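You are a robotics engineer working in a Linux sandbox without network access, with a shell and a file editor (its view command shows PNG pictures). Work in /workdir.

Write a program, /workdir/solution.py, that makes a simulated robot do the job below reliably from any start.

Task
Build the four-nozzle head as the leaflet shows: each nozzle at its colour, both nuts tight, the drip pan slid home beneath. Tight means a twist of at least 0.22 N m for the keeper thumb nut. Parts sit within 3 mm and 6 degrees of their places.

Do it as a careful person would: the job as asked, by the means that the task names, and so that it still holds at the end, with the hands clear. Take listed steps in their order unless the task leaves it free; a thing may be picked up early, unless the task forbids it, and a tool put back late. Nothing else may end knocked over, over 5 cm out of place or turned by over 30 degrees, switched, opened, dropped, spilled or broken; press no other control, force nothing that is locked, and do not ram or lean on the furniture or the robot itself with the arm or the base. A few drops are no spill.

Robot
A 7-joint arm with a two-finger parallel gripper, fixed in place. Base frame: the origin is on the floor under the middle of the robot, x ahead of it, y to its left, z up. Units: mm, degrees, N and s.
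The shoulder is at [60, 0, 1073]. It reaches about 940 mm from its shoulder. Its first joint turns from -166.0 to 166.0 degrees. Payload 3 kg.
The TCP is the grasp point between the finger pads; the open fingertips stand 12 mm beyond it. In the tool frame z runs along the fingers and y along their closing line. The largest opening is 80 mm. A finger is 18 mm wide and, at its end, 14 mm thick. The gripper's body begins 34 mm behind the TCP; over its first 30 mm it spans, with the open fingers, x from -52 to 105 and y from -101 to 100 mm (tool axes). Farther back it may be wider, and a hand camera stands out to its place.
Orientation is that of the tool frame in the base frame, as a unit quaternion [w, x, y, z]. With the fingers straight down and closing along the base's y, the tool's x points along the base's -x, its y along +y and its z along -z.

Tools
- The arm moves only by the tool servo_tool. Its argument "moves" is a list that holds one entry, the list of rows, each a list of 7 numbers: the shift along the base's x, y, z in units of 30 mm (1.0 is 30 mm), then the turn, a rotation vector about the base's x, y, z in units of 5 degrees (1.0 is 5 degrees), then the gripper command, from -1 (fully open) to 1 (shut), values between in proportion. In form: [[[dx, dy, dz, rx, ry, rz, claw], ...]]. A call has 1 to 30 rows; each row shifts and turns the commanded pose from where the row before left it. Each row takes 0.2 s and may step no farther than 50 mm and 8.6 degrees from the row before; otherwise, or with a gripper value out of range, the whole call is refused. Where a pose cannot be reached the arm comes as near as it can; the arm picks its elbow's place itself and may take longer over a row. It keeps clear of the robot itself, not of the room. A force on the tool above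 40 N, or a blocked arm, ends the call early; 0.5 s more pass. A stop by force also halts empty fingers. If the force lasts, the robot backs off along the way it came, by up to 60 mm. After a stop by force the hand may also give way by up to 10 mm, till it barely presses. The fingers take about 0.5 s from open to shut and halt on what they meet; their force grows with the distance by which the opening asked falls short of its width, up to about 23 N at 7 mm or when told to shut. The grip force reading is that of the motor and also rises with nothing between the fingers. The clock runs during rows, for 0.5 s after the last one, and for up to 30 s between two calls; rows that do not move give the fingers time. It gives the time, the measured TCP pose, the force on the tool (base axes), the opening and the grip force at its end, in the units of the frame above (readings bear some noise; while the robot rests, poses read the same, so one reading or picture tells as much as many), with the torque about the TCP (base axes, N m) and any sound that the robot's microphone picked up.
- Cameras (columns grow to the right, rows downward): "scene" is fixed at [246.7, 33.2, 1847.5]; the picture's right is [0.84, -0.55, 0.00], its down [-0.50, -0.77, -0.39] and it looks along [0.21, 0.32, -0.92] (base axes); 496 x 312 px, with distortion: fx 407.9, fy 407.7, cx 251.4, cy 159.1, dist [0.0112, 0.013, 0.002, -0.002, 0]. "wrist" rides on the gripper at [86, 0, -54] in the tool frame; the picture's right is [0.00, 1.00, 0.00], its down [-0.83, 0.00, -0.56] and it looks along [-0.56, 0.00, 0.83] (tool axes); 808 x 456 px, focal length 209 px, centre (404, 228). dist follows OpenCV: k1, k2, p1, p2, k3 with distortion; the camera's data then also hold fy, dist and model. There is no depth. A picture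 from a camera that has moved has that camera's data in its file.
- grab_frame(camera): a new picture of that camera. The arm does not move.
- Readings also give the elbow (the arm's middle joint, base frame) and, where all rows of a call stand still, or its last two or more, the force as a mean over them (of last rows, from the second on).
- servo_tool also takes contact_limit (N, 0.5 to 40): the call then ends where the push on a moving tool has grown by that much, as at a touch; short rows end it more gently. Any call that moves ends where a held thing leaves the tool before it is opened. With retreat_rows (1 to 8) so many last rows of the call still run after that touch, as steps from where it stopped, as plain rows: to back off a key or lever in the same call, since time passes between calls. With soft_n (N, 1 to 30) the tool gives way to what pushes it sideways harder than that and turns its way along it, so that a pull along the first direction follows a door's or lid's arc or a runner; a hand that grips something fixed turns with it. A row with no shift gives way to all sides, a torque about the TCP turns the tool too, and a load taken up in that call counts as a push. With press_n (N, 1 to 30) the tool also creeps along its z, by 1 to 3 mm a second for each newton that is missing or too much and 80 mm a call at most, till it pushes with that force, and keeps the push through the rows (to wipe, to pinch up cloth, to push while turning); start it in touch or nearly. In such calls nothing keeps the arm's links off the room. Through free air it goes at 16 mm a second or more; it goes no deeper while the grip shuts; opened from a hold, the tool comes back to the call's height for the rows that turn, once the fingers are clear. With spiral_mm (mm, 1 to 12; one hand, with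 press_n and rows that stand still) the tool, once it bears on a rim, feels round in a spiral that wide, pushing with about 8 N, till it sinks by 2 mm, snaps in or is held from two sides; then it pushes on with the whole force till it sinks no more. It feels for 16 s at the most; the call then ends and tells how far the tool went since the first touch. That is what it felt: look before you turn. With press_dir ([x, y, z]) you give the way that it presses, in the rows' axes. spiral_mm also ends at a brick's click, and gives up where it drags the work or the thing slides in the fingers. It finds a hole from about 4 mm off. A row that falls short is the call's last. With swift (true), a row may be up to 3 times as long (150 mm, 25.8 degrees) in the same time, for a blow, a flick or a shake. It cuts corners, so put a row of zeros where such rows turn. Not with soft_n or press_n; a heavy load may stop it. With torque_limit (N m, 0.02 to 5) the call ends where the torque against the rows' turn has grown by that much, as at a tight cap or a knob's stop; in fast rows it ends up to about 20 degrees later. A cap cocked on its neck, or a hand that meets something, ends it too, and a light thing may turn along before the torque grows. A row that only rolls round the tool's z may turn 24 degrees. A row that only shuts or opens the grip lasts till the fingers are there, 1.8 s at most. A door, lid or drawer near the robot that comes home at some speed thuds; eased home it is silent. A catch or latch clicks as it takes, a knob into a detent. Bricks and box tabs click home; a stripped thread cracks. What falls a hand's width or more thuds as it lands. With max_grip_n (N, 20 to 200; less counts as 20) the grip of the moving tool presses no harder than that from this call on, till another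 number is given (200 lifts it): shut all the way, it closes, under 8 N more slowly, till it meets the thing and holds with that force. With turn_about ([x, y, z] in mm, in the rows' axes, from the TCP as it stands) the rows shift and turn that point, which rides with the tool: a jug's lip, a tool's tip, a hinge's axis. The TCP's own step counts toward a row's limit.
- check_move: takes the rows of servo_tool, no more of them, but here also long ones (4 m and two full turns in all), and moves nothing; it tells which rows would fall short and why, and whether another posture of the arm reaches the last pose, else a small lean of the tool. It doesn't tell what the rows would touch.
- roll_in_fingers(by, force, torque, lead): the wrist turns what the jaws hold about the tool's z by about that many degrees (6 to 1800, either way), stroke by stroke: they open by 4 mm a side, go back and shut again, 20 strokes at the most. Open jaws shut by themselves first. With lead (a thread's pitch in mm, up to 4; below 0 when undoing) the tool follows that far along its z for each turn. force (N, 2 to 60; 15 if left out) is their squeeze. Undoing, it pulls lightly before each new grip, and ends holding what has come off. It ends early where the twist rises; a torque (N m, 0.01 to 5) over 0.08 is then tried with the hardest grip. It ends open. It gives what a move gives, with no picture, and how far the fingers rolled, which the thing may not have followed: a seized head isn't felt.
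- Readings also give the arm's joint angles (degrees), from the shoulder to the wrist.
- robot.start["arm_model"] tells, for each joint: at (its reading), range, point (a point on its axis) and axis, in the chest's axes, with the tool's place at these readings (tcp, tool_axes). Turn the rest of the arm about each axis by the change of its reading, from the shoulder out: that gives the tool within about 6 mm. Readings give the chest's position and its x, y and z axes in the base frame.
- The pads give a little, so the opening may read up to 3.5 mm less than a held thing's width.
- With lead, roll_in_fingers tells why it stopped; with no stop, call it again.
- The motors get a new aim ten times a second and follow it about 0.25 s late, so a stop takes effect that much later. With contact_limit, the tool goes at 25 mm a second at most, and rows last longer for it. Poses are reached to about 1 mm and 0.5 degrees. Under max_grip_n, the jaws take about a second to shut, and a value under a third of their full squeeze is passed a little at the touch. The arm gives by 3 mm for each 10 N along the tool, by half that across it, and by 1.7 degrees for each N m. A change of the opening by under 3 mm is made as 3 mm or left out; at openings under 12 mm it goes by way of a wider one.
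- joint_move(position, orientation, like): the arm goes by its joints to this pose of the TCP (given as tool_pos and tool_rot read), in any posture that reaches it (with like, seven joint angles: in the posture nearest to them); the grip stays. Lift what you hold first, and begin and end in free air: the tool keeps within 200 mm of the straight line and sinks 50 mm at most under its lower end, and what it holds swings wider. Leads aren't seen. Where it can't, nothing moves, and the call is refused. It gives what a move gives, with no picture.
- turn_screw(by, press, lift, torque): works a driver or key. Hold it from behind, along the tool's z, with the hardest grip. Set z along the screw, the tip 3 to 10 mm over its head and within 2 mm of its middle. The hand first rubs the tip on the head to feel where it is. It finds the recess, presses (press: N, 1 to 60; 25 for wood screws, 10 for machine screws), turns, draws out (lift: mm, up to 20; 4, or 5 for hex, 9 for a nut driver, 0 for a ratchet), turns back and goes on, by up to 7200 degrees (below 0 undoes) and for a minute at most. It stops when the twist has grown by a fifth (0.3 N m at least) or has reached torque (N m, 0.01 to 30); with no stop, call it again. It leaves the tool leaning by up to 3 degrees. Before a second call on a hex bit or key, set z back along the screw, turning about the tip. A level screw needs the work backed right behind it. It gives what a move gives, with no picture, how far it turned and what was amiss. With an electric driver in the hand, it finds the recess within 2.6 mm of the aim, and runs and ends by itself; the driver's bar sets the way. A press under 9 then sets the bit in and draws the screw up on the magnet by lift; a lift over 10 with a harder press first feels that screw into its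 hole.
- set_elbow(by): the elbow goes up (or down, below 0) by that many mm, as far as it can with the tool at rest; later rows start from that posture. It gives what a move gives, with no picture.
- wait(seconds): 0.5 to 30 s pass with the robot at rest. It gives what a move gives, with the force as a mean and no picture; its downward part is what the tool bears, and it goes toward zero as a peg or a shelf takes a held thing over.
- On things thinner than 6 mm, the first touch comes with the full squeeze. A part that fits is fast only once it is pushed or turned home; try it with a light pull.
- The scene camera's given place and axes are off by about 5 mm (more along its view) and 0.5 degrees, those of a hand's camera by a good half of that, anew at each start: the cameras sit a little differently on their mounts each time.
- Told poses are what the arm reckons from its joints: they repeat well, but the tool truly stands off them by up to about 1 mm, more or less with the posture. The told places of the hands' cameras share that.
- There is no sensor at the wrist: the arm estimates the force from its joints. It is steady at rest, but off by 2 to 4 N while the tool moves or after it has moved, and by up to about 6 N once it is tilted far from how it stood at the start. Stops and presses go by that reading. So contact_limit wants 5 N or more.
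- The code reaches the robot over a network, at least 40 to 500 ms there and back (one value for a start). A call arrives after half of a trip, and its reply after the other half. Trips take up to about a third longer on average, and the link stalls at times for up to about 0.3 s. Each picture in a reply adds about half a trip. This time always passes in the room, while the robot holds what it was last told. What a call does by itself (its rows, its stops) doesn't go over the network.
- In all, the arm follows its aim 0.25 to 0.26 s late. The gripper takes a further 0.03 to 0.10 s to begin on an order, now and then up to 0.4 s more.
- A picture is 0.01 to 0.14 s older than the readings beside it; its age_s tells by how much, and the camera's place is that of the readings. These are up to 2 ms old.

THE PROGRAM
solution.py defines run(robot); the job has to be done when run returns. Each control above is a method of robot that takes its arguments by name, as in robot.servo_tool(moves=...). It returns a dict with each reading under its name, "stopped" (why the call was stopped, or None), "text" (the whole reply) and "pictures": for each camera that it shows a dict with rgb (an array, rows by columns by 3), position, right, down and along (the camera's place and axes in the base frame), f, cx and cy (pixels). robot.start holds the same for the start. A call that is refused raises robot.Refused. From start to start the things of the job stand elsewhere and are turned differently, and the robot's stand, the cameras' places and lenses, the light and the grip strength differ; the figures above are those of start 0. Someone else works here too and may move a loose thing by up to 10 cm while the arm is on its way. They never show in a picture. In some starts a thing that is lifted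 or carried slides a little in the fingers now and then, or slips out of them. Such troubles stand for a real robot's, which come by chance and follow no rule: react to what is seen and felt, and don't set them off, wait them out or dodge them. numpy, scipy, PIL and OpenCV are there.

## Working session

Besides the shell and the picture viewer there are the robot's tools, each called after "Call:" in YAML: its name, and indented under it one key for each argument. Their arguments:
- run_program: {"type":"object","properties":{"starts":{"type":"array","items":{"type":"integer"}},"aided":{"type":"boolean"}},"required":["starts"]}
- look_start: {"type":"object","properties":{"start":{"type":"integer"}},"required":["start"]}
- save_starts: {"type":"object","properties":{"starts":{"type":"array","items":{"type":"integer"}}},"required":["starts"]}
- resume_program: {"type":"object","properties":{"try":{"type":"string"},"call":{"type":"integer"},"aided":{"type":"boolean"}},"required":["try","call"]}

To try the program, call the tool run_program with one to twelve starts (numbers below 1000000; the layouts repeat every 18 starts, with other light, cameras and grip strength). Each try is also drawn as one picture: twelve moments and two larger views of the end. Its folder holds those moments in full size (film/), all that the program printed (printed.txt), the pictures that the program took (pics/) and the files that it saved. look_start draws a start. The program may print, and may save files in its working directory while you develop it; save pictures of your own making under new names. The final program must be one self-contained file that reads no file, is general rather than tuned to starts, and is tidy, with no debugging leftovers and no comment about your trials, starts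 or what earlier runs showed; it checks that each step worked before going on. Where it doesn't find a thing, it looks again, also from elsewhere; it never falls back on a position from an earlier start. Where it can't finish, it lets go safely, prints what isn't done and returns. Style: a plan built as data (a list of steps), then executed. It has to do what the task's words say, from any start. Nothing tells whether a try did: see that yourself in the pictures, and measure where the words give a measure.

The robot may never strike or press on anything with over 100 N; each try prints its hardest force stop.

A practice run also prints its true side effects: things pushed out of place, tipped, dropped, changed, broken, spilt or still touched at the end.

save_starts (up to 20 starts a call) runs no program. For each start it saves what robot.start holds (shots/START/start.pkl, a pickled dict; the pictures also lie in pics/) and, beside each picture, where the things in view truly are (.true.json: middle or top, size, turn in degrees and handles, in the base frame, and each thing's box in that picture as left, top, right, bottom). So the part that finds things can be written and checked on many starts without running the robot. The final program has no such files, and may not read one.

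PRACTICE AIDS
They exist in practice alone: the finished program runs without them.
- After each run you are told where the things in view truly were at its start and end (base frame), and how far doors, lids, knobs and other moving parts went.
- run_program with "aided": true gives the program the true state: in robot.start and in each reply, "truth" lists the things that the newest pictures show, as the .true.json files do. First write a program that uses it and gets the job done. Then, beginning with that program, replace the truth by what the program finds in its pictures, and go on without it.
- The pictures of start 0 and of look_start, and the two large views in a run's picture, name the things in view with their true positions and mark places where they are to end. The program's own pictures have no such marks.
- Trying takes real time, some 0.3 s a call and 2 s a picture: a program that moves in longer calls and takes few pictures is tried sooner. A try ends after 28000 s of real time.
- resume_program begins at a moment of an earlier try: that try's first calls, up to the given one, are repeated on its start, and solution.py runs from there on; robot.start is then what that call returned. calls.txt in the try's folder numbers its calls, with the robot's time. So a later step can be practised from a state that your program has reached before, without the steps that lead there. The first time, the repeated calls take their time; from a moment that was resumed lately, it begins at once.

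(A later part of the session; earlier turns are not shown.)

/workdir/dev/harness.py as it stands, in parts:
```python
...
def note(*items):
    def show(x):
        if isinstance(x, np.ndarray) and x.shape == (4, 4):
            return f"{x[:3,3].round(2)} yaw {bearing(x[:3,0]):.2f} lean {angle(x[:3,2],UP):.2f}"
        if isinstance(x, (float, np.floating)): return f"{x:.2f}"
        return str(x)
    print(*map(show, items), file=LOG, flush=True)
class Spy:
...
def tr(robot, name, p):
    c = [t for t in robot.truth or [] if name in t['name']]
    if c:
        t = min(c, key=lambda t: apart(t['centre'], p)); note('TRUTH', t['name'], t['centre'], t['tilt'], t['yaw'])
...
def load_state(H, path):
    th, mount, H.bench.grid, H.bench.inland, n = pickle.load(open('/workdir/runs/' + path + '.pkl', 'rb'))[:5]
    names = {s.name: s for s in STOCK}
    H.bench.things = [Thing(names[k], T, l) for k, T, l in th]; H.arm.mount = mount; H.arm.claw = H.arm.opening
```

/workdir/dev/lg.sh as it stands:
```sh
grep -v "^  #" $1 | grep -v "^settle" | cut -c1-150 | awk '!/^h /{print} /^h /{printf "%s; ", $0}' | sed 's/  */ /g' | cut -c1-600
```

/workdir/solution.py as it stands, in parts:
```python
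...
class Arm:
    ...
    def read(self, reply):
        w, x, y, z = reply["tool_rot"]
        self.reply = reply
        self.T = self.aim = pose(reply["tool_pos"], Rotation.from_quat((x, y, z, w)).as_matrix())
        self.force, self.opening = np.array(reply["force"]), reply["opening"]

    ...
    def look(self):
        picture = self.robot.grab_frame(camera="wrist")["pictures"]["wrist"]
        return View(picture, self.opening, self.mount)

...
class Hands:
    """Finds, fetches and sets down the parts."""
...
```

```bash
cd /workdir; sh dev/lg.sh runs/016_start1/log.txt; grep picture runs/016_start1/log.txt | awk '{printf "%s ",$1}'; tail -3 runs/016_start1/calls.txt
```

```text
carry keeper bar True 15.26 [405.15 236.32 755.15 86.68 0. ] 89.99
refit keeper bar [405.05 235.94 739.88] yaw 86.57 lean 0.00 0.87 204 by [-0.1 -0.38 0.23]
refit keeper bar [405.03 235.96 739.95] yaw 86.54 lean 0.00 0.81 363 by [-0.02 0.02 0.07]
gripped 35.70 [ 1.01 -0.06 15.52] [ 0.33 -0.39 -0.07]
refit keeper bar [404.8 236.2 739.95] yaw 86.53 lean 0.01 0.71 152 by [-0.21 0.13 0. ]
inhand [ 1.14 0.27 15.46] [ 1.01 0. 15.52] 0.50 0.74 151
refit frame [559.53 100.28 739.79] yaw -89.84 lean 0.00 1.00 51 by [-0.46 -0.05 0.01]
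release [559.53 101.21 880.31 89.99 0.31]
h 48 [-0.03 -0.21 47.99] [-1.7 -1. -2.9]; h 44 [ 0.07 -0.31 43.59] [-0.1 -0.8 -1.6]; h 35 [ 0.07 -0.01 35.59] [ 0.3 -1.4 -1.9]; h 23 [ 0.37 -0.11 22.99] [ 0.1 0.1 -2. ]; h 19 [ 0.17 -0.01 19.39] [ 1.5 0.5 -2.7]; h 17 [ 0.37 0.09 17.59] [ 1. 0.2 -2.3]; h 14 [ 0.37 -0.01 14.29] [-0.6 0.3 -3. ]; h 8 [ 0.17 -0.11 7.89] [-0.3 -0.4 -1.9]; h 3 [-0.03 -0.01 2.79] [ 0.5 0.1 -0.7]; h 0 [ 0.07 -0.01 0.49] [ 1.7 -0.4 -0.3]; h -2 [-0.03 -0.01 0.49] [ 0.3 -0.4 5.3]; TRUTH keeper bar [559.0, 101.0, 870.0] 0 -90.00
refit keeper bar [559.58 100.71 865.29] yaw 90.16 lean 0.00 0.67 117 by [0.05 0.43 0.5 ]
carry thumb nut True 23.50 [ 597. -404.29 759.01 -36.98 0. ] -30.01
refit thumb nut [ 598.46 -405.13 739.92] yaw 14.49 lean 0.00 0.58 65 by [ 1.46 -0.83 -0.08]
refit thumb nut [ 598.67 -405.25 739.52] yaw 12.28 lean 0.00 0.62 135 by [ 0.2 -0.12 -0.4 ]
gripped 32.50 [-0.58 0.02 18.76] [ 0.07 -0.58 -0.18]
refit thumb nut [ 598.6 -405.62 739.42] yaw 12.28 lean 0.00 0.56 61 by [-0.06 -0.26 -0. ]
inhand [-0.59 -0.06 18.63] [-0.58 0. 18.76] 0.13 0.49 61
refit frame [560.52 100.32 740.53] yaw -90.04 lean 0.00 0.95 76 by [ 0.53 -0.01 0.76]
release [559.83 -44.34 894.29 -30.01 0.32]
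h 12 [ 0.77 0.24 12.61] [-0.1 -1.1 1. ]; h 10 [ 0.77 0.24 10.71] [ 0.7 -1.4 1. ]; h 8 [0.57 0.14 8.71] [0.2 0.2 1.2]; h 6 [-0.13 -0.36 6.51] [-2.8 -2.7 2.4]; h 4 [-0.13 -0.36 6.51] [-4.9 -2.9 6.4]; h 2 [-0.13 -0.36 6.51] [-6.6 -3. 11.1]; h 0 [-0.13 -0.36 6.41] [-8.2 -2.6 15.5]; TRUTH keeper thumb nut [560.0, -45.0, 895.0] 0 177.00
refit thumb nut [560.49 -45.22 877.3 ] yaw -90.04 lean 0.00 0.30 64 by [ 0.06 -0.53 1.76]
#2 #6 #8 #11 #25 #29 #32 #36 #38 #41 #51 #55 331 467.0 s servo_tool
332 467.4 s grab_frame
333 468.8 s servo_tool
```

```bash
cd /workdir; grep -n "" runs/016_start1/log.txt | sed -n '/#43 /,/#53 /p' | cut -c1-130 | grep "#"; cat > dev/e14.py <<'EOF'
def run(robot):
    robot=Spy(robot); H=Hands(robot); arm=H.arm; bench=H.bench
    load_state(H,'016_start1/nut')
    for k in range(6):
        r=robot.roll_in_fingers(by=360 if k<2 else 1080,force=15,torque=0.35,lead=1.25); arm.read(r); note(r['wrist_torque'],r['stopped'],r['tool_rot'],[k for k in r.keys()] if k==0 else '')
        arm.look(); tr(robot,'nut',arm.T[:3,3])
EOF
cat src/*.py dev/harness.py dev/e14.py > solution.py
```

```text
79:  #43 1r  t 454.50 [560.4, -44.1, 910.2] F [-0.4, -0.8, 1.0] o 32.50 44.60 j [-11 137   2  36  23]
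81:  #44 1r  t 455.60 [560.6, -44.1, 906.9] F [-0.1, -1.1, 1.0] o 32.50 45.30 j [-11 137   2  36  23]
83:  #45 1r  t 456.70 [560.6, -44.1, 905.0] F [0.7, -1.4, 1.0] o 32.50 45.30 j [-11 137   2  35  23]
85:  #46 1r  t 457.80 [560.4, -44.2, 903.0] F [0.2, 0.2, 1.2] o 32.50 45.10 j [-11 137   2  35  23]
87:  #47 1r  t 458.90 [559.7, -44.7, 900.8] F [-2.8, -2.7, 2.4] o 32.50 44.80 j [-11 137   3  35  23]
89:  #48 1r  t 460.00 [559.7, -44.7, 900.8] F [-4.9, -2.9, 6.4] o 32.50 44.90 j [-11 137   3  35  23]
91:  #49 1r  t 461.10 [559.7, -44.7, 900.8] F [-6.6, -3.0, 11.1] o 32.50 45.20 j [-11 137   3  35  23]
93:  #50 1r  t 462.20 [559.7, -44.7, 900.7] F [-8.2, -2.6, 15.5] o 32.50 45.20 j [-11 137   3  35  23]
95:  #51 picture wrist
96:  #52 3r  t 464.30 [559.7, -44.7, 900.8] F [-3.9, -3.1, 2.6] o 32.50 45.30 j [-11 137   2  35  23]
97:  #53 1r  t 465.60 [560.5, -44.1, 901.3] F [0.1, -1.3, 1.0] o 42.60 0.10 j [-11 137   2  35  23]
```

Call:
resume_program:
  try: "016_start1"
  call: 324
  aided: true

```text
start 1: the program ran to its end; ended at 679 s after 12 calls; force stops 0; side effects: none; picture: runs/017_start1/film.png
truly, at the start (base frame, mm): drip pan middle [398.0, -227.0, 751.0], turned -73.0 degrees; guide bush middle [762.0, -224.0, 752.0], turned 75.0 degrees; yellow trial nozzle middle [609.0, 368.0, 812.0], turned -111.0 degrees; guide bush middle [625.0, -344.0, 752.0], turned -15.0 degrees; red trial nozzle middle [645.0, 461.0, 812.0], turned -111.0 degrees; guide bush middle [683.0, -56.0, 752.0], turned -130.0 degrees; green trial nozzle middle [591.0, 321.0, 812.0], turned -111.0 degrees; guide bush middle [553.0, -250.0, 752.0], turned 24.0 degrees; blue trial nozzle middle [627.0, 415.0, 812.0], turned -111.0 degrees; keeper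 bar middle [405.0, 236.0, 745.0], turned -93.0 degrees; orange spacer middle [424.0, 35.0, 748.0], turned -170.0 degrees; orange spacer middle [419.0, -44.0, 748.0], turned 89.0 degrees; keeper thumb nut middle [726.0, -152.0, 752.0], turned -164.0 degrees; keeper thumb nut middle [598.0, -406.0, 752.0], turned 170.0 degrees
truly, at the end (base frame, mm): drip pan middle [398.0, -227.0, 751.0], turned -73.0 degrees; guide bush middle [560.0, 70.0, 848.0], turned 93.0 degrees; yellow trial nozzle middle [560.0, 190.0, 852.0], turned -130.0 degrees; guide bush middle [559.0, 11.0, 848.0], turned 44.0 degrees; red trial nozzle middle [559.0, 130.0, 852.0], turned -135.0 degrees; green trial nozzle middle [560.0, 70.0, 852.0], turned -142.0 degrees; blue trial nozzle middle [559.0, 11.0, 852.0], turned 177.0 degrees; keeper bar middle [559.0, 100.0, 870.0], turned -90.0 degrees; keeper thumb nut middle [726.0, -152.0, 752.0], turned -164.0 degrees; keeper thumb nut middle [560.0, -45.0, 887.0], turned 155.0 degrees; leaflet middle [857.0, 102.0, 873.0], turned -91.0 degrees
```

```bash
cd /workdir; cat runs/017_start1/log.txt | cut -c1-600
```

```text
  #1 roll_in_fingers {'by': 360, 'force': 15, 'torque': 0.35, 'lead': 1.25} t 487.40 [559.9, -45.0, 899.5] F [0.3, -0.7, -0.3] o 51.00 0.00 j [ -8 137   1  35  25] fingers rolled: 360.0 strokes: 3
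[0.14, 0.0, -0.11] None [0.001, 0.262, 0.965, -0.006] ['stopped', 'text', 't', 'tool_pos', 'tool_rot', 'force', 'mean force', 'wrist_torque', 'opening', 'grip_force', 'joint angles', 'elbow', 'chest position', 'chest axes', 'fingers rolled', 'strokes', 'truth', 'pictures']
  #2 picture wrist
TRUTH keeper thumb nut [560.0, -45.0, 894.0] 0 177.00
  #3 roll_in_fingers {'by': 360, 'force': 15, 'torque': 0.35, 'lead': 1.25} t 517.10 [560.1, -45.1, 898.2] F [0.1, -1.0, 1.8] o 51.00 0.10 j [ -7 137   0  35  26] fingers rolled: 360.0 strokes: 3
[0.16, 0.02, -0.01] None [0.0, 0.262, 0.965, -0.012] 
  #4 picture wrist
TRUTH keeper thumb nut [560.0, -45.0, 892.0] 0 177.00
  #5 roll_in_fingers {'by': 1080, 'force': 15, 'torque': 0.35, 'lead': 1.25} t 584.00 [560.0, -45.0, 895.8] F [0.1, -0.3, -0.4] o 51.00 0.10 j [-12 137   1  35  96] fingers rolled: 970.0 strokes: 6
[-0.03, 0.02, -0.14] None [0.006, 0.772, 0.636, -0.011] 
  #6 picture wrist
TRUTH keeper thumb nut [560.0, -45.0, 889.0] 0 -73.00
  #7 roll_in_fingers {'by': 1080, 'force': 15, 'torque': 0.35, 'lead': 1.25} t 649.40 [560.4, -45.4, 895.5] F [0.2, -1.8, 1.3] o 76.20 0.10 j [ -6 137  -1  34  37] fingers rolled: 492.0 strokes: 6 stopped: the twist at the wrist rose to the torque asked for
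[0.13, -0.04, -0.03] the twist at the wrist rose to the torque asked for [0.003, 0.351, 0.936, -0.011] 
  #8 picture wrist
TRUTH keeper thumb nut [560.0, -45.0, 887.0] 0 156.00
  #9 roll_in_fingers {'by': 1080, 'force': 15, 'torque': 0.35, 'lead': 1.25} t 664.70 [560.2, -45.4, 895.5] F [0.2, 0.0, 0.7] o 51.20 0.10 j [ -7 137   0  34  48] fingers rolled: 2.0 strokes: 2 stopped: the twist at the wrist rose to the torque asked for
[-0.01, -0.03, -0.04] the twist at the wrist rose to the torque asked for [0.006, 0.441, 0.897, -0.01] 
  #10 picture wrist
TRUTH keeper thumb nut [560.0, -45.0, 887.0] 0 157.00
  #11 roll_in_fingers {'by': 1080, 'force': 15, 'torque': 0.35, 'lead': 1.25} t 678.00 [560.2, -45.4, 895.6] F [1.4, 0.0, 0.5] o 51.20 0.10 j [ -8 137   0  34  51] fingers rolled: 1.0 strokes: 2 stopped: the twist at the wrist rose to the torque asked for
[0.05, 0.14, -0.05] the twist at the wrist rose to the torque asked for [0.006, 0.469, 0.883, -0.008] 
  #12 picture wrist
TRUTH keeper thumb nut [560.0, -45.0, 887.0] 0 155.00
```

```bash
cd /workdir; ls; ls src dev; wc -l src/*.py; cat src/a_geometry.py
```

```text
dev
pics
runs
shots
solution.py
src
start0
tmp
dev:
e1.py
e10.py
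e11.py
e12.py
e13.py
e14.py
e2.py
e3.py
e4.py
e5.py
e6.py
e7.py
e8.py
e9.py
ef.py
harness.py
lg.sh
lib0.py
m1.py
m2.py
m3.py
t1.py
t2.py
vt.py

src:
a_geometry.py
b_vision.py
c_arm.py
d_bench.py
e_plan.py
f_job.py
  316 src/a_geometry.py
  211 src/b_vision.py
  106 src/c_arm.py
   99 src/d_bench.py
  131 src/e_plan.py
  111 src/f_job.py
  974 total
"""Builds the four-nozzle head: pan, bushes, nozzles, spacers, keeper bar, thumb nuts.

The hand camera finds every part by matching a model of its edges to the pictures. Each move is
checked against a model of the bench before it is made, and each step is checked once it is done.
Units are mm, degrees and N. A pose is a 4 x 4 matrix in the base frame.
"""
import functools
import itertools
from collections import namedtuple

import cv2
import numpy as np
from scipy.spatial.transform import Rotation

# ---------------------------------------------------------------- geometry

TABLE = 740.0
UP = np.array([0.0, 0.0, 1.0])
FAR = 30.0


def turn(axis, degrees):
    return Rotation.from_euler(axis, degrees, degrees=True).as_matrix()


def pose(position=(0, 0, 0), rotation=np.eye(3)):
    T = np.eye(4)
    T[:3, :3], T[:3, 3] = rotation, position
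    return T


def flat(x, y, yaw=0.0, z=TABLE):
    return pose((x, y, z), turn("z", yaw))


def inverse(T):
    return pose(-T[:3, :3].T @ T[:3, 3], T[:3, :3].T)


def apply(T, points):
    return np.asarray(points, float) @ T[:3, :3].T + T[:3, 3]


def shifted(T, offset):
    return pose(T[:3, 3] + offset, T[:3, :3])


def nudged(T, step, pivot):
    """T moved by step: a shift, then a rotation vector in degrees about the pivot."""
    R = Rotation.from_rotvec(step[3:], degrees=True).as_matrix()
    return pose(R @ (T[:3, 3] - pivot) + pivot + step[:3], R @ T[:3, :3])


def unit(v):
    return v / (np.linalg.norm(v, axis=-1, keepdims=True) + 1e-12)


def bearing(v):
    return float(np.degrees(np.arctan2(v[1], v[0])))


def towards(degrees):
    return np.array([np.cos(np.radians(degrees)), np.sin(np.radians(degrees)), 0.0])


def angle(a, b):
    return float(np.degrees(np.arccos(np.clip(unit(a) @ unit(b), -1, 1))))


def wrapped(degrees):
    return (degrees + 180.0) % 360.0 - 180.0


def apart(a, b):
    """The horizontal distance between two points."""
    return float(np.hypot(a[0] - b[0], a[1] - b[1]))


class Block:
    """A box, or the upright cylinder in it, placed by the pose of its middle."""

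    def __init__(self, T, half, is_round=False):
        self.T, self.half, self.is_round = T, np.asarray(half, float), is_round

    def placed(self, T):
        return Block(T @ self.T, self.half, self.is_round)

    def distance(self, points):
        local = (points - self.T[:3, 3]) @ self.T[:3, :3]
        q = np.abs(local) - self.half
        if self.is_round:
            q = np.stack([np.hypot(local[..., 0], local[..., 1]) - self.half[0], q[..., 2]], -1)
        return np.linalg.norm(np.maximum(q, 0), axis=-1) + np.minimum(q.max(-1), 0)

    def hides(self, points, eye, grow):
        """Which of the points lie behind the box, grown by so much, as seen from the eye."""
        back = inverse(self.T)
        start = apply(back, eye)
        way = apply(back, points) - start + 1e-9
        a, b = (-self.half - grow - start) / way, (self.half + grow - start) / way
        enter, leave = np.minimum(a, b).max(-1), np.maximum(a, b).min(-1)
        return (enter < leave) & (enter < 1) & (leave > 0)

    def skin(self, spacing=np.inf):
        """Points over the surface; without a spacing, just enough to span its outline."""
        ticks = [np.linspace(-h, h, 2 + int(2 * h / spacing)) for h in self.half]
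        if self.is_round:
            around = np.linspace(0, 2 * np.pi, 16, endpoint=False)
            local = [(self.half[0] * np.cos(a), self.half[0] * np.sin(a), z)
                     for a in around for z in ticks[2]]
        else:
            local = np.array(list(itertools.product(*ticks)))
            local = local[(np.abs(local) >= self.half - 1e-6).any(1)]
        return apply(self.T, local)


def box(x, y, z):
    """A block from its spans; a single number spans that far to both sides."""
    spans = np.array([(-s, s) if np.isscalar(s) else s for s in (x, y, z)], float)
    return Block(pose(spans.mean(1)), np.abs(spans[:, 1] - spans[:, 0]) / 2)


def post(radius, z, x=0.0):
    return Block(pose((x, 0, np.mean(z))), (radius, radius, (z[1] - z[0]) / 2), True)


def line(a, b, spacing=6.0):
    """Points along an edge, with their tangents."""
    a, b = np.array(a, float), np.array(b, float)
    n = max(3, int(np.linalg.norm(b - a) / spacing))
    return a + ((np.arange(n) + 0.5) / n)[:, None] * (b - a), np.tile(unit(b - a), (n, 1))


def ring(radius, z, x=0.0, n=24):
    a = np.linspace(0, 2 * np.pi, n, endpoint=False)
    points = np.c_[x + radius * np.cos(a), radius * np.sin(a), np.full(n, z)]
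    return points, unit(np.roll(points, -1, 0) - np.roll(points, 1, 0))


def rectangle(x, y, z):
    y0, y1 = (-y, y) if np.isscalar(y) else y
    corners = [(-x, y0, z), (x, y0, z), (x, y1, z), (-x, y1, z)]
    return [line(corners[i - 1], corners[i]) for i in range(4)]


def joined(edges):
    return tuple(np.vstack(column) for column in zip(*edges))


class Shape:
    """A thing made of blocks, with the edges and the plan (see search) by which it is recognised."""

    def __init__(self, name, blocks, edges=(), plan=(), colour="any"):
        self.name, self.blocks, self.plan, self.colour = name, blocks, plan, colour
        self.fixed_edges = joined(edges) if edges else None
        self.skin = np.vstack([block.skin(12) for block in blocks])
        self.low, self.high = self.skin.min(0), self.skin.max(0)
        self.middle = (self.low + self.high) / 2

    def gap(self, points):
        """The least distance to points given in the shape's own frame, up to FAR."""
        near = points[((points > self.low - FAR) & (points < self.high + FAR)).all(1)]
        return min(FAR, *(b.distance(near).min() for b in self.blocks)) if len(near) else FAR

    def edges(self, eye):
        """The edge points and tangents that an eye, given in the shape's own frame, can see."""
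        points, tangents = self.fixed_edges
        seen = ~np.any([b.hides(points, eye, -1.0) for b in self.blocks], 0)
        return points[seen], tangents[seen]

    def hulls(self):
        """Groups of points whose convex hulls make up the shape."""
        return [block.skin() for block in self.blocks]


class Turned(Shape):
    """A round thing given by its profile of (z, radius, depth of five lobes), and its bore."""

    def __init__(self, name, profile, disc, colour, bore=None):
        self.profile = np.array([(*p, 0.0)[:3] for p in profile], float)
        self.profile[:, 0] += 1e-3 * np.arange(len(profile))
        self.bore = bore
        self.sections = [(a, b) for a, b in zip(self.profile, self.profile[1:]) if b[0] - a[0] > 0.1]
        blocks = [post(max(a[1], b[1]), (a[0], b[0])) for a, b in self.sections]
        super().__init__(name, blocks, (), [(disc[0], colour, [post(disc[1], (-9, 9))])], colour)

    def resting(self, lean):
        """Its pose on a level top, middle over the origin, with its axis leaning so far towards x."""
        R = turn("y", lean)
        lowest = (self.profile[:, 0] * R[2, 2] - self.profile[:, 1] * abs(R[2, 0])).min()
        return pose((-R[0, 2] * self.middle[2], 0, -lowest), R)

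    def leans(self):
        """The leans at which it can come to rest: one for each long side of its outline's hull."""
        outline = np.vstack([self.profile[:, :2], self.profile[:, :2] * (1, -1)])
        hull = cv2.convexHull(np.float32(outline))[:, 0]
        sides = [b - a for a, b in zip(hull, np.roll(hull, -1, 0)) if np.linalg.norm(b - a) > 8]
        return sorted({round(angle(np.array([-side[1], side[0]]), np.array([1.0, 0]))) for side in sides})

    def radius(self, z, around):
        heights, radii, lobes = self.profile.T
        return (np.interp(z, heights, radii)
                - np.interp(z, heights, lobes) * (1 - np.cos(5 * around)) / 2)

    def section(self, z, n=40):
        return ring(self.radius(z, np.linspace(0, 2 * np.pi, n, endpoint=False)), z, n=n)

    def contains(self, points):
        x, y, z = np.moveaxis(points, -1, 0)
        return ((np.hypot(x, y) < self.radius(z, np.arctan2(y, x)) - 0.12)
                & (z > self.profile[0, 0] + 0.1) & (z < self.profile[-1, 0] - 0.1))

    def edges(self, eye):
        """The outline as seen from the eye, and the mouth of the bore."""
        edges = [self.section(z) for z in self.profile[:, 0]]
        if np.hypot(eye[0], eye[1]) > 1.5 * self.profile[:, 1].max():
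            for a, b in self.sections:
                if b[0] - a[0] > 3:
                    ends = [self.section(z, 120)[0] for z in (a[0], b[0])]
                    sideways = [np.cross(unit((e - eye)[:, :] * (1, 1, 0)), eye)[:, 2] for e in ends]
                    for pick in (np.argmin, np.argmax):
                        edges.append(line(*(e[pick(s)] for e, s in zip(ends, sideways)), 2.5))
        points, tangents = joined(edges)
        steps = np.r_[0.5:4:0.5, 4:20:1.0, 20:130:3.0]
        sight = points[:, None] + np.r_[-steps, steps][:, None] * unit(eye - points)[:, None]
        outline = ~self.contains(sight).any(1)
        edges = [(points[outline], tangents[outline])]
        if self.bore:
            edges += [ring(self.bore, z, n=20) for z, side in
                      ((self.profile[0, 0], -1), (self.profile[-1, 0], 1))
                      if side * unit(eye - (0, 0, z))[2] > 0.25]
        return joined(edges)

    def hulls(self):
        return [np.vstack([self.section(a[0], 20)[0], self.section(b[0], 20)[0]])
                for a, b in self.sections]


# ---------------------------------------------------------------- the parts and the hand

HOLES = (-90.0, -30.0, 30.0, 90.0)
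STUDS = (-145.0, 145.0)
PLATE_TOP, BRIDGE_TOP, STUD_TOP = 10.0, 110.0, 145.0
CAP_COLOURS = ("red", "yellow", "green", "blue")
CADDY_TOP, SLOTS = 80.0, (-75.0, -25.0, 25.0, 75.0)

FRAME = Shape(
    "frame",
    [box(165, (-78, 45.5), (0, PLATE_TOP)), box(165, 22, (98, BRIDGE_TOP)), box(128, (31, 37), (PLATE_TOP, 18))]
    + [box((122 * s, 128 * s), (-38, 31), (PLATE_TOP, 18)) for s in (-1, 1)]
    + [post(10, (PLATE_TOP, 98), x) for x in STUDS] + [post(4, (BRIDGE_TOP, STUD_TOP), x) for x in STUDS],
    rectangle(164.9, 22.1, BRIDGE_TOP) + rectangle(164.5, (-77.9, 45.4), 9.1)
    + [ring(12.15, BRIDGE_TOP, x) for x in HOLES],
    [(9, "any", [box(165, (-78, 45), 9)]), (105, "any", [box(165, 22, 9)])])
KEEPER = Shape(
    "keeper bar", [box(163, 18, (0, 10))],
    rectangle(162.9, 18.15, 10) + [ring(11, 10, x) for x in HOLES] + [ring(4.3, 10, x, 12) for x in STUDS],
    [(8, "any", [box(163, 18, 9)])])
PAN = Shape(
    "drip pan", [box(120, 28, (0, 18)), box(6, (-64, -28), (0, 22))],
    rectangle(119.8, 28, 17.8) + rectangle(6.15, (-63.7, -29), 21.6),
    [(15, "any", [box(120, 28, 9), box(6, (-64, -28), 9)])])
CADDY = Shape(
    "caddy", [box(102, 22, (66, CADDY_TOP)), box(108, 40, (0, 3))]
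    + [box((92 * s, 102 * s), 22, (3, 66)) for s in (-1, 1)],
    rectangle(101.8, 21.8, CADDY_TOP) + rectangle(107.5, 40.2, 3),
    [(2, "any", [box(108, 40, 9)]), (78, "any", [box(102, 22, 9)]),
     (125, "cap", [post(9, (-9, 9), x) for x in SLOTS])])
LEAFLET = Shape(
    "leaflet", [box(211, (0, 304), (-3, 0)).placed(pose(rotation=turn("x", 60.6))), box(211, (0, 193), (0, 3)),
                box(211, (145, 193), (0, 130))],
    [line(a, b, 14) for a, b in itertools.pairwise(
        [(-211, 0, 1), (211, 0, 1), (211, 149.5, 265), (-211, 149.5, 265), (-211, 0, 1)])],
    [(2, "any", [box(211, (0, 190), 9)]), (130, "any", [box(211, (73, 150), 9)])])
BUSH = Turned("guide bush", [(0, 11.6), (14, 11.6), (14, 17.1), (24, 17.1)], (18, 16), "grey", bore=7.4)
SPACER = Turned("spacer", [(0, 11.1), (15, 11.1)], (10, 10), "orange", bore=4.2)
NUT = Turned("thumb nut", [(0, 8), (12, 8), (12, 17, 3), (23, 17, 3), (24, 16, 3)], (16, 14), "black")
NOZZLE_PROFILE = [(-72, 4), (-50, 4), (-44, 6), (0, 6), (0, 14), (4, 14), (4, 8.5), (19, 8.5),
                  (19, 9.6), (53, 9.6), (56, 7)]
NOZZLES = {colour: Turned(f"{colour} nozzle", NOZZLE_PROFILE, (12, 9), colour) for colour in CAP_COLOURS}

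SHOULDER = np.array([60.0, 0.0, 1073.0])
FINGERTIP = 12.0
CAMERA = pose((86.3, 0, -54.0), turn("y", -34.1) @ turn("z", 90))
PALM = [box(22, 101, (-50, -34)), box(31, 101, (-100, -50)), box((-52, -28), 18, (-86, -46)),
        box((30, 78), 6, (-100, -66)), box(13, 13, (-24, 3)).placed(CAMERA),
        post(45, (-160, -100)), box(40, (-90, 0), (-142, -100)), box(12, (40, 106), (-120, -90)),
        post(60, (-265, -160))]


def fingers(opening):
    y = opening / 2
    return [box(9, (s * (y + a), s * (y + b)), z) for s in (-1, 1)
            for a, b, z in ((0, 14.5, (-5, FINGERTIP)), (8, 20, (-13, -5)), (12, 26.5, (-34, -13)))]


@functools.cache
def hand_shape(opening):
    return Shape("hand", PALM + fingers(opening))


class Thing:
    """Something on the bench. It is loose until it has been built into the head."""

    def __init__(self, shape, T, loose=True):
        self.shape, self.T, self.loose = shape, T, loose

    @property
    def middle(self):
        return apply(self.T, self.shape.middle)

    @property
    def blocks(self):
        return [block.placed(self.T) for block in self.shape.blocks]
```

```bash
cd /workdir; cat src/b_vision.py src/c_arm.py
```

```text
# ---------------------------------------------------------------- pictures

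MAT_TINT = np.array([0.26, 0.11])


class View:
    """One picture with the place of its camera; mount corrects where the hand camera sits."""

    def __init__(self, picture, opening=None, mount=np.eye(4)):
        self.focal = np.array([picture["f"], picture.get("fy", picture["f"])])
        self.centre = np.array([picture["cx"], picture["cy"]], float)
        rgb = np.asarray(picture["rgb"])
        if picture.get("dist") is not None:
            lens = np.array([[self.focal[0], 0, self.centre[0]], [0, self.focal[1], self.centre[1]], [0, 0, 1]])
            rgb = cv2.undistort(rgb, lens, np.asarray(picture["dist"], float))
        self.image = cv2.GaussianBlur(rgb.astype(np.float32), (0, 0), 0.7)
        self.size = rgb.shape[:2]
        axes = np.array([picture["right"], picture["down"], picture["along"]], float).T
        self.told = pose(picture["position"], Rotation.from_matrix(axes).as_matrix())
        self.on_hand = opening is not None
        self.tool = self.told @ inverse(CAMERA)
        self.hand = [b.placed(self.tool) for b in PALM[:2] + fingers(opening)] if self.on_hand else []
        self.remount(mount)
        self.open = ~self.paint([b.skin() for b in self.hand], 4)
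        self.colours = self.sort_colours()

    def remount(self, mount):
        self.T = self.told @ mount if self.on_hand else self.told
        self.eye = self.T[:3, 3]

    def sort_colours(self):
        """Masks of the bench's colours, with the white balance and the brightness taken from the mat."""
        smooth = cv2.GaussianBlur(self.image, (0, 0), 0.6) + 6
        red, green, blue = np.moveaxis(np.log(smooth), -1, 0)
        a, b = green - red, green - blue
        greenish = self.open & (a > 0.2) & (a < 0.45) & (b > -0.03) & (b < 0.2)
        if greenish.sum() > 300:
            a, b = a - np.median(a[greenish]) + MAT_TINT[0], b - np.median(b[greenish]) + MAT_TINT[1]
        light = green - np.median(green[greenish if greenish.sum() > 300 else self.open])
        black = light < -0.85
        mat = (np.hypot(a - MAT_TINT[0] - 0.02, b - MAT_TINT[1] - 0.01) < 0.145) & ~black
        caps = {"red": (a < -0.45) & (b < 0.35) & (b > -0.45), "yellow": (a > -0.3) & (a < 0.08) & (b > 0.5),
                "green": (a > 0.55) & (b > 0.27), "blue": (b < -0.4) & (a > 0.15)}
        return {**caps, "cap": np.any(list(caps.values()), 0), "mat": mat, "any": ~mat,
                "grey": (np.abs(a) < 0.25) & (np.abs(b) < 0.3) & ~mat & (light > -0.45),
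                "black": black & (np.abs(a) < 0.45) & (b < 0.35) & (b > -0.55),
                "orange": (a < -0.3) & (b > 0.4) & (b > -0.6 * a)}

    def project(self, points):
        local = (np.asarray(points, float) - self.eye) @ self.T[:3, :3]
        return self.centre + self.focal * local[..., :2] / np.maximum(local[..., 2:], 1.0)

    def rays(self, pixels):
        xy = (np.asarray(pixels, float) - self.centre) / self.focal
        return np.concatenate([xy, np.ones_like(xy[..., :1])], -1) @ self.T[:3, :3].T

    def on_level(self, pixels, z):
        rays = self.rays(pixels)
        return self.eye + rays * (z - self.eye[2]) / np.minimum(rays[..., 2:], -1e-3)

    def shows(self, points, blocks=()):
        """Which points are in the picture and behind neither the hand nor the blocks."""
        u, v = np.moveaxis(self.project(points), -1, 0)
        seen = (u > 4) & (u < self.size[1] - 5) & (v > 4) & (v < self.size[0] - 5)
        for block in self.hand:
            seen &= ~block.hides(points, self.eye, 0.7)
        for block in blocks:
            seen &= ~block.hides(points, self.eye, -1.2)
        return seen

    def paint(self, hulls, grow=0):
        """The mask that groups of points cover with their convex hulls."""
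        mask = np.zeros(self.size, np.uint8)
        for points in hulls:
            ahead = (points - self.eye) @ self.T[:3, 2] > 5
            if ahead.sum() > 2:
                pixels = np.clip(self.project(points[ahead]), -8000, 8000)
                cv2.fillConvexPoly(mask, cv2.convexHull(np.round(pixels * 8).astype(np.int32)), 1, shift=3)
        if grow:
            mask = cv2.dilate(mask, cv2.getStructuringElement(cv2.MORPH_ELLIPSE, (2 * grow + 1,) * 2))
        return mask > 0

    def silhouette(self, things, grow=0):
        return self.paint([apply(t.T, hull) for t in things for hull in t.shape.hulls()], grow)

    def sample(self, image, pixels):
        pixels = np.clip(pixels, -9999, 9999).astype(np.float32)
        return cv2.remap(image, pixels[..., 0], pixels[..., 1], cv2.INTER_LINEAR)

    def edges_of(self, shape, T, blocks=()):
        """The points of a shape's edges that show, and the edges' normals in the picture."""
        points, tangents = shape.edges(apply(inverse(T), self.eye))
        points, tangents = apply(T, points), tangents @ T[:3, :3].T
        seen = self.shows(points, blocks)
        points = points[seen]
        along = unit(self.project(points + 0.3 * tangents[seen]) - self.project(points))
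        return points, along[:, ::-1] * (-1, 1)

    def match(self, points, normals, reach):
        """How far along its normal each point lies from a picture edge; NaN where there is none."""
        steps = np.arange(-reach - 0.75, reach + 0.76, 0.25)
        across = self.project(points)[:, None] + steps[:, None] * normals[:, None]
        along = (normals[:, ::-1] * (1, -1))[:, None]
        profile = sum(self.sample(self.image, across + k * along) for k in (-1, 0, 1)) / 3
        slope = cv2.GaussianBlur(np.linalg.norm(profile[:, 4:] - profile[:, :-4], axis=2), (7, 1), 1.5,
                                 borderType=cv2.BORDER_REPLICATE)
        before, here, after = slope[:, :-2], slope[:, 1:-1], slope[:, 2:]
        offsets = steps[3:-3] + 0.125 * (before - after) / np.minimum(before - 2 * here + after, -1e-6)
        peaks = (here >= before) & (here > after) & (here > 5)
        worth = np.where(peaks, np.sqrt(here) * np.exp(-0.5 * (steps[3:-3] / reach) ** 2), 0)
        best = (np.arange(len(points)), worth.argmax(1))
        return np.where(peaks[best], offsets[best], np.nan)

    def sensitivity(self, points, normals):
        """Pixels along the normals for each mm that the points move."""
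        local = (points - self.eye) @ self.T[:3, :3]
        scaled = normals * self.focal / local[:, 2:]
        return np.c_[scaled, -(scaled * local[:, :2]).sum(1) / local[:, 2]] @ self.T[:3, :3].T


Fit = namedtuple("Fit", "T support count")
ON_TABLE = (30, 30, 0.5, 0, 0, 30)


def robust_step(rows, errors, spread, offset, scale):
    """Least squares that ignores stray matches, with a prior of this spread about the offset."""
    free = spread > 0
    prior = np.diag(1 / spread[free] ** 2)
    rows, step = rows[:, free], np.zeros(len(spread))
    for width in (3 * scale, 2 * scale, scale, scale, scale):
        weights = 1 / (1 + ((errors - rows @ step[free]) / width) ** 2) ** 2 / (2.5 * scale) ** 2
        step[free] = np.linalg.solve(rows.T @ (rows * weights[:, None]) + prior,
                                     rows.T @ (errors * weights) - prior @ offset[free])
    return step


def fit(shape, T, views, spread=ON_TABLE, blocks=(), reaches=(5, 3, 2, 1.5), heading=0.0, mount=None):
    """Moves a pose till the shape's edges lie on those of the pictures.

    spread says how far it may go, along and about level axes with x towards the heading. Given a
    mount, the hand camera's seat is adjusted too, in place. support is the share of matching edges.
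    """
    spread = np.r_[spread, [5, 5, 5, 0.6, 0.6, 0.6] if mount is not None else []].astype(float)
    offset, axes = np.zeros(len(spread)), turn("z", heading)
    for reach in (*reaches, None):
        pivot, rows, errors = apply(T, shape.middle), [], []
        for view in views:
            points, normals = view.edges_of(shape, T, blocks)
            if len(points):
                pull = view.sensitivity(points, normals)
                columns = [pull @ axes, np.radians(np.cross(points - pivot, pull)) @ axes]
                if mount is not None:
                    columns += [-pull @ view.T[:3, :3],
                                -np.radians(np.cross(points - view.eye, pull)) @ view.T[:3, :3]]
                rows.append(np.hstack(columns))
                errors.append(view.match(points, normals, reach or 1.5))
        if not rows:
            return Fit(T, 0.0, 0)
        rows, errors = np.vstack(rows), np.concatenate(errors)
        found = np.isfinite(errors)
        if reach is None:
            return Fit(T, float(np.mean(np.abs(np.where(found, errors, 9)) < 0.7)), len(errors))
        step = robust_step(rows[found], errors[found], spread, offset, max(0.6, reach / 3))
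        offset += step
        T = nudged(T, np.r_[axes @ step[:3], axes @ step[3:6]], pivot)
        if mount is not None:
            mount[:] = mount @ nudged(np.eye(4), step[6:], np.zeros(3))
            for view in views:
                view.remount(mount)


CELL = 4.0


def grid_about(middle, reach):
    ticks = np.arange(-(reach // CELL), reach // CELL + 1) * CELL
    return np.stack([*np.meshgrid(ticks + middle[0], ticks + middle[1]), np.zeros((len(ticks),) * 2)], -1)


def levelled(views, masks, usable, points):
    """Each picture's vote at these points: 1 in its mask, -1 outside it, 0 where it can't tell."""
    return np.array([view.sample(np.float32((mask * 2.0 - 1) * ok), view.project(points))
                     for view, mask, ok in zip(views, masks, usable)])


def search(plan, views, usable, grid, allowed, yaws, count):
    """The likeliest places of a thing, with scores up to 1, found by sliding its plan over the bench.

    The plan lists (height, colour, blocks): at that height they show that colour, with mat around.
    """
    scores = np.zeros((len(yaws), *grid.shape[:2]), np.float32)
    for height, colour, blocks in plan:
        points = grid + (TABLE + height) * UP
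        votes = levelled(views, [v.colours[colour] for v in views], usable, points)
        body = np.where(allowed, votes.sum(0) / np.maximum(np.abs(votes).sum(0), 1), np.float32(-0.5))
        votes = levelled(views, [v.colours["mat"] for v in views], usable, points)
        mat = np.where(votes.max(0) > 0, votes.max(0), votes.min(0))
        patch = grid_about((0, 0), 24 + max(np.linalg.norm(b.skin()[:, :2], axis=1).max() for b in blocks))
        for score, yaw in zip(scores, yaws):
            distance = np.min([b.distance(patch @ turn("z", yaw)) for b in blocks], 0)
            for image, kernel, weight in ((body, distance < -2, 0.65), (mat, abs(distance - 12) < 7, 0.35)):
                score += cv2.filter2D(image, -1, np.float32(kernel * weight / kernel.sum()),
                                      borderType=cv2.BORDER_CONSTANT)
    best, places = scores.max(0) / len(plan), []
    for _ in range(count):
        i, j = np.unravel_index(best.argmax(), best.shape)
        places.append((float(best[i, j]), flat(*grid[i, j, :2], yaws[scores[:, i, j].argmax()])))
        best[np.linalg.norm(grid - grid[i, j], axis=-1) < 28] = -1
    return places


# ---------------------------------------------------------------- the arm

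class Trouble(Exception):
    """An attempt went wrong; the step may be tried again."""


class Dropped(Trouble):
    """The part has left the fingers."""


def stance(position, heading, tilt=0.0):
    """Where the hand stands: its TCP, the way its camera faces, and its fingers' lean that way."""
    midway = bearing(position - SHOULDER) + 45
    return np.array([*position, midway + wrapped(heading - midway), tilt], float)


def tool(s):
    return pose(s[:3], turn("z", s[3]) @ turn("y", 180 - s[4]))


def stance_of(T):
    heading = bearing(T[:3, 1]) - 90
    return stance(T[:3, 3], heading, bearing((-T[2, 2], T[:3, 2] @ towards(heading))))


def moved(s, offset):
    return s + np.r_[offset, 0, 0]


def between(a, b, step, degrees):
    """Evenly spaced stances from just after a up to b."""
    n = max(1.0, np.linalg.norm(b[:3] - a[:3]) / step, np.linalg.norm(b[3:] - a[3:]) / degrees)
    return list(np.linspace(a, b, int(np.ceil(n)) + 1)[1:])


def wrist_of(s):
    """The wrist's place with the elbow up, and how much room the joints then have (1 is ample)."""
    pointing = tool(s)[:3, 2]
    flange = s[:3] - 207 * pointing - SHOULDER
    azimuth = bearing(flange)
    radial = towards(azimuth)
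    span = flange - 88 * unit(radial - (radial @ pointing) * pointing)
    length = np.linalg.norm(span)
    bend = np.degrees(np.arccos(min(1, (length ** 2 + 393 ** 2 - 327 ** 2) / (2 * 393 * length)))) + 12
    wrist_bend = bearing((span @ radial, span[2])) - bend - bearing((pointing @ radial, pointing[2]))
    room = min((712 - length) / 25, (length - 208) / 25, (wrapped(wrist_bend) + 24) / 20,
               (156 - abs(s[3] - azimuth - 45)) / 20)
    return SHOULDER + span, room


class Arm:
    """Moves the hand and keeps track of the pose that the robot was last told to hold."""

    def __init__(self, robot):
        self.robot, self.claw, self.mount = robot, 80.0, np.eye(4)
        self.read(robot.start)

    def read(self, reply):
        w, x, y, z = reply["tool_rot"]
        self.reply = reply
        self.T = self.aim = pose(reply["tool_pos"], Rotation.from_quat((x, y, z, w)).as_matrix())
        self.force, self.opening = np.array(reply["force"]), reply["opening"]

    @property
    def stance(self):
        return stance_of(self.aim)

    def follow(self, stances, **options):
        """Runs one row for each stance. Returns why the arm stopped early, or None."""
        for first in range(0, len(stances), 30):
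            rows, aim = [], self.aim
            for s in stances[first:first + 30]:
                T = tool(s)
                spin = Rotation.from_matrix(T[:3, :3] @ aim[:3, :3].T).as_rotvec(degrees=True)
                rows.append([*((T[:3, 3] - aim[:3, 3]) / 30).tolist(), *(spin / 5).tolist(), 1 - self.claw / 40])
                aim = T
            self.read(self.robot.servo_tool(moves=[rows], **options))
            stopped = self.reply["stopped"]
            if stopped and "left the tool" in stopped:
                raise Dropped("the part slipped out of the fingers")
            if stopped or "out of reach" in self.reply["text"]:
                return stopped or "out of reach"
            if "press_n" not in options and "soft_n" not in options:
                self.aim = aim
        return None

    def move(self, *stances, step=45.0, **options):
        path = [self.stance]
        for s in stances:
            path += between(path[-1], s, step, min(7.5, step))
        stopped = self.follow(path[1:], **options)
        if stopped:
            raise Trouble(f"the arm was stopped: {stopped}")

    def grip(self, opening, **options):
        self.claw = float(np.clip(opening, 0, 80))
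        self.follow([self.stance], **options)

    def look(self):
        picture = self.robot.grab_frame(camera="wrist")["pictures"]["wrist"]
        return View(picture, self.opening, self.mount)

    def scene(self):
        return View(self.robot.grab_frame(camera="scene")["pictures"]["scene"])
```

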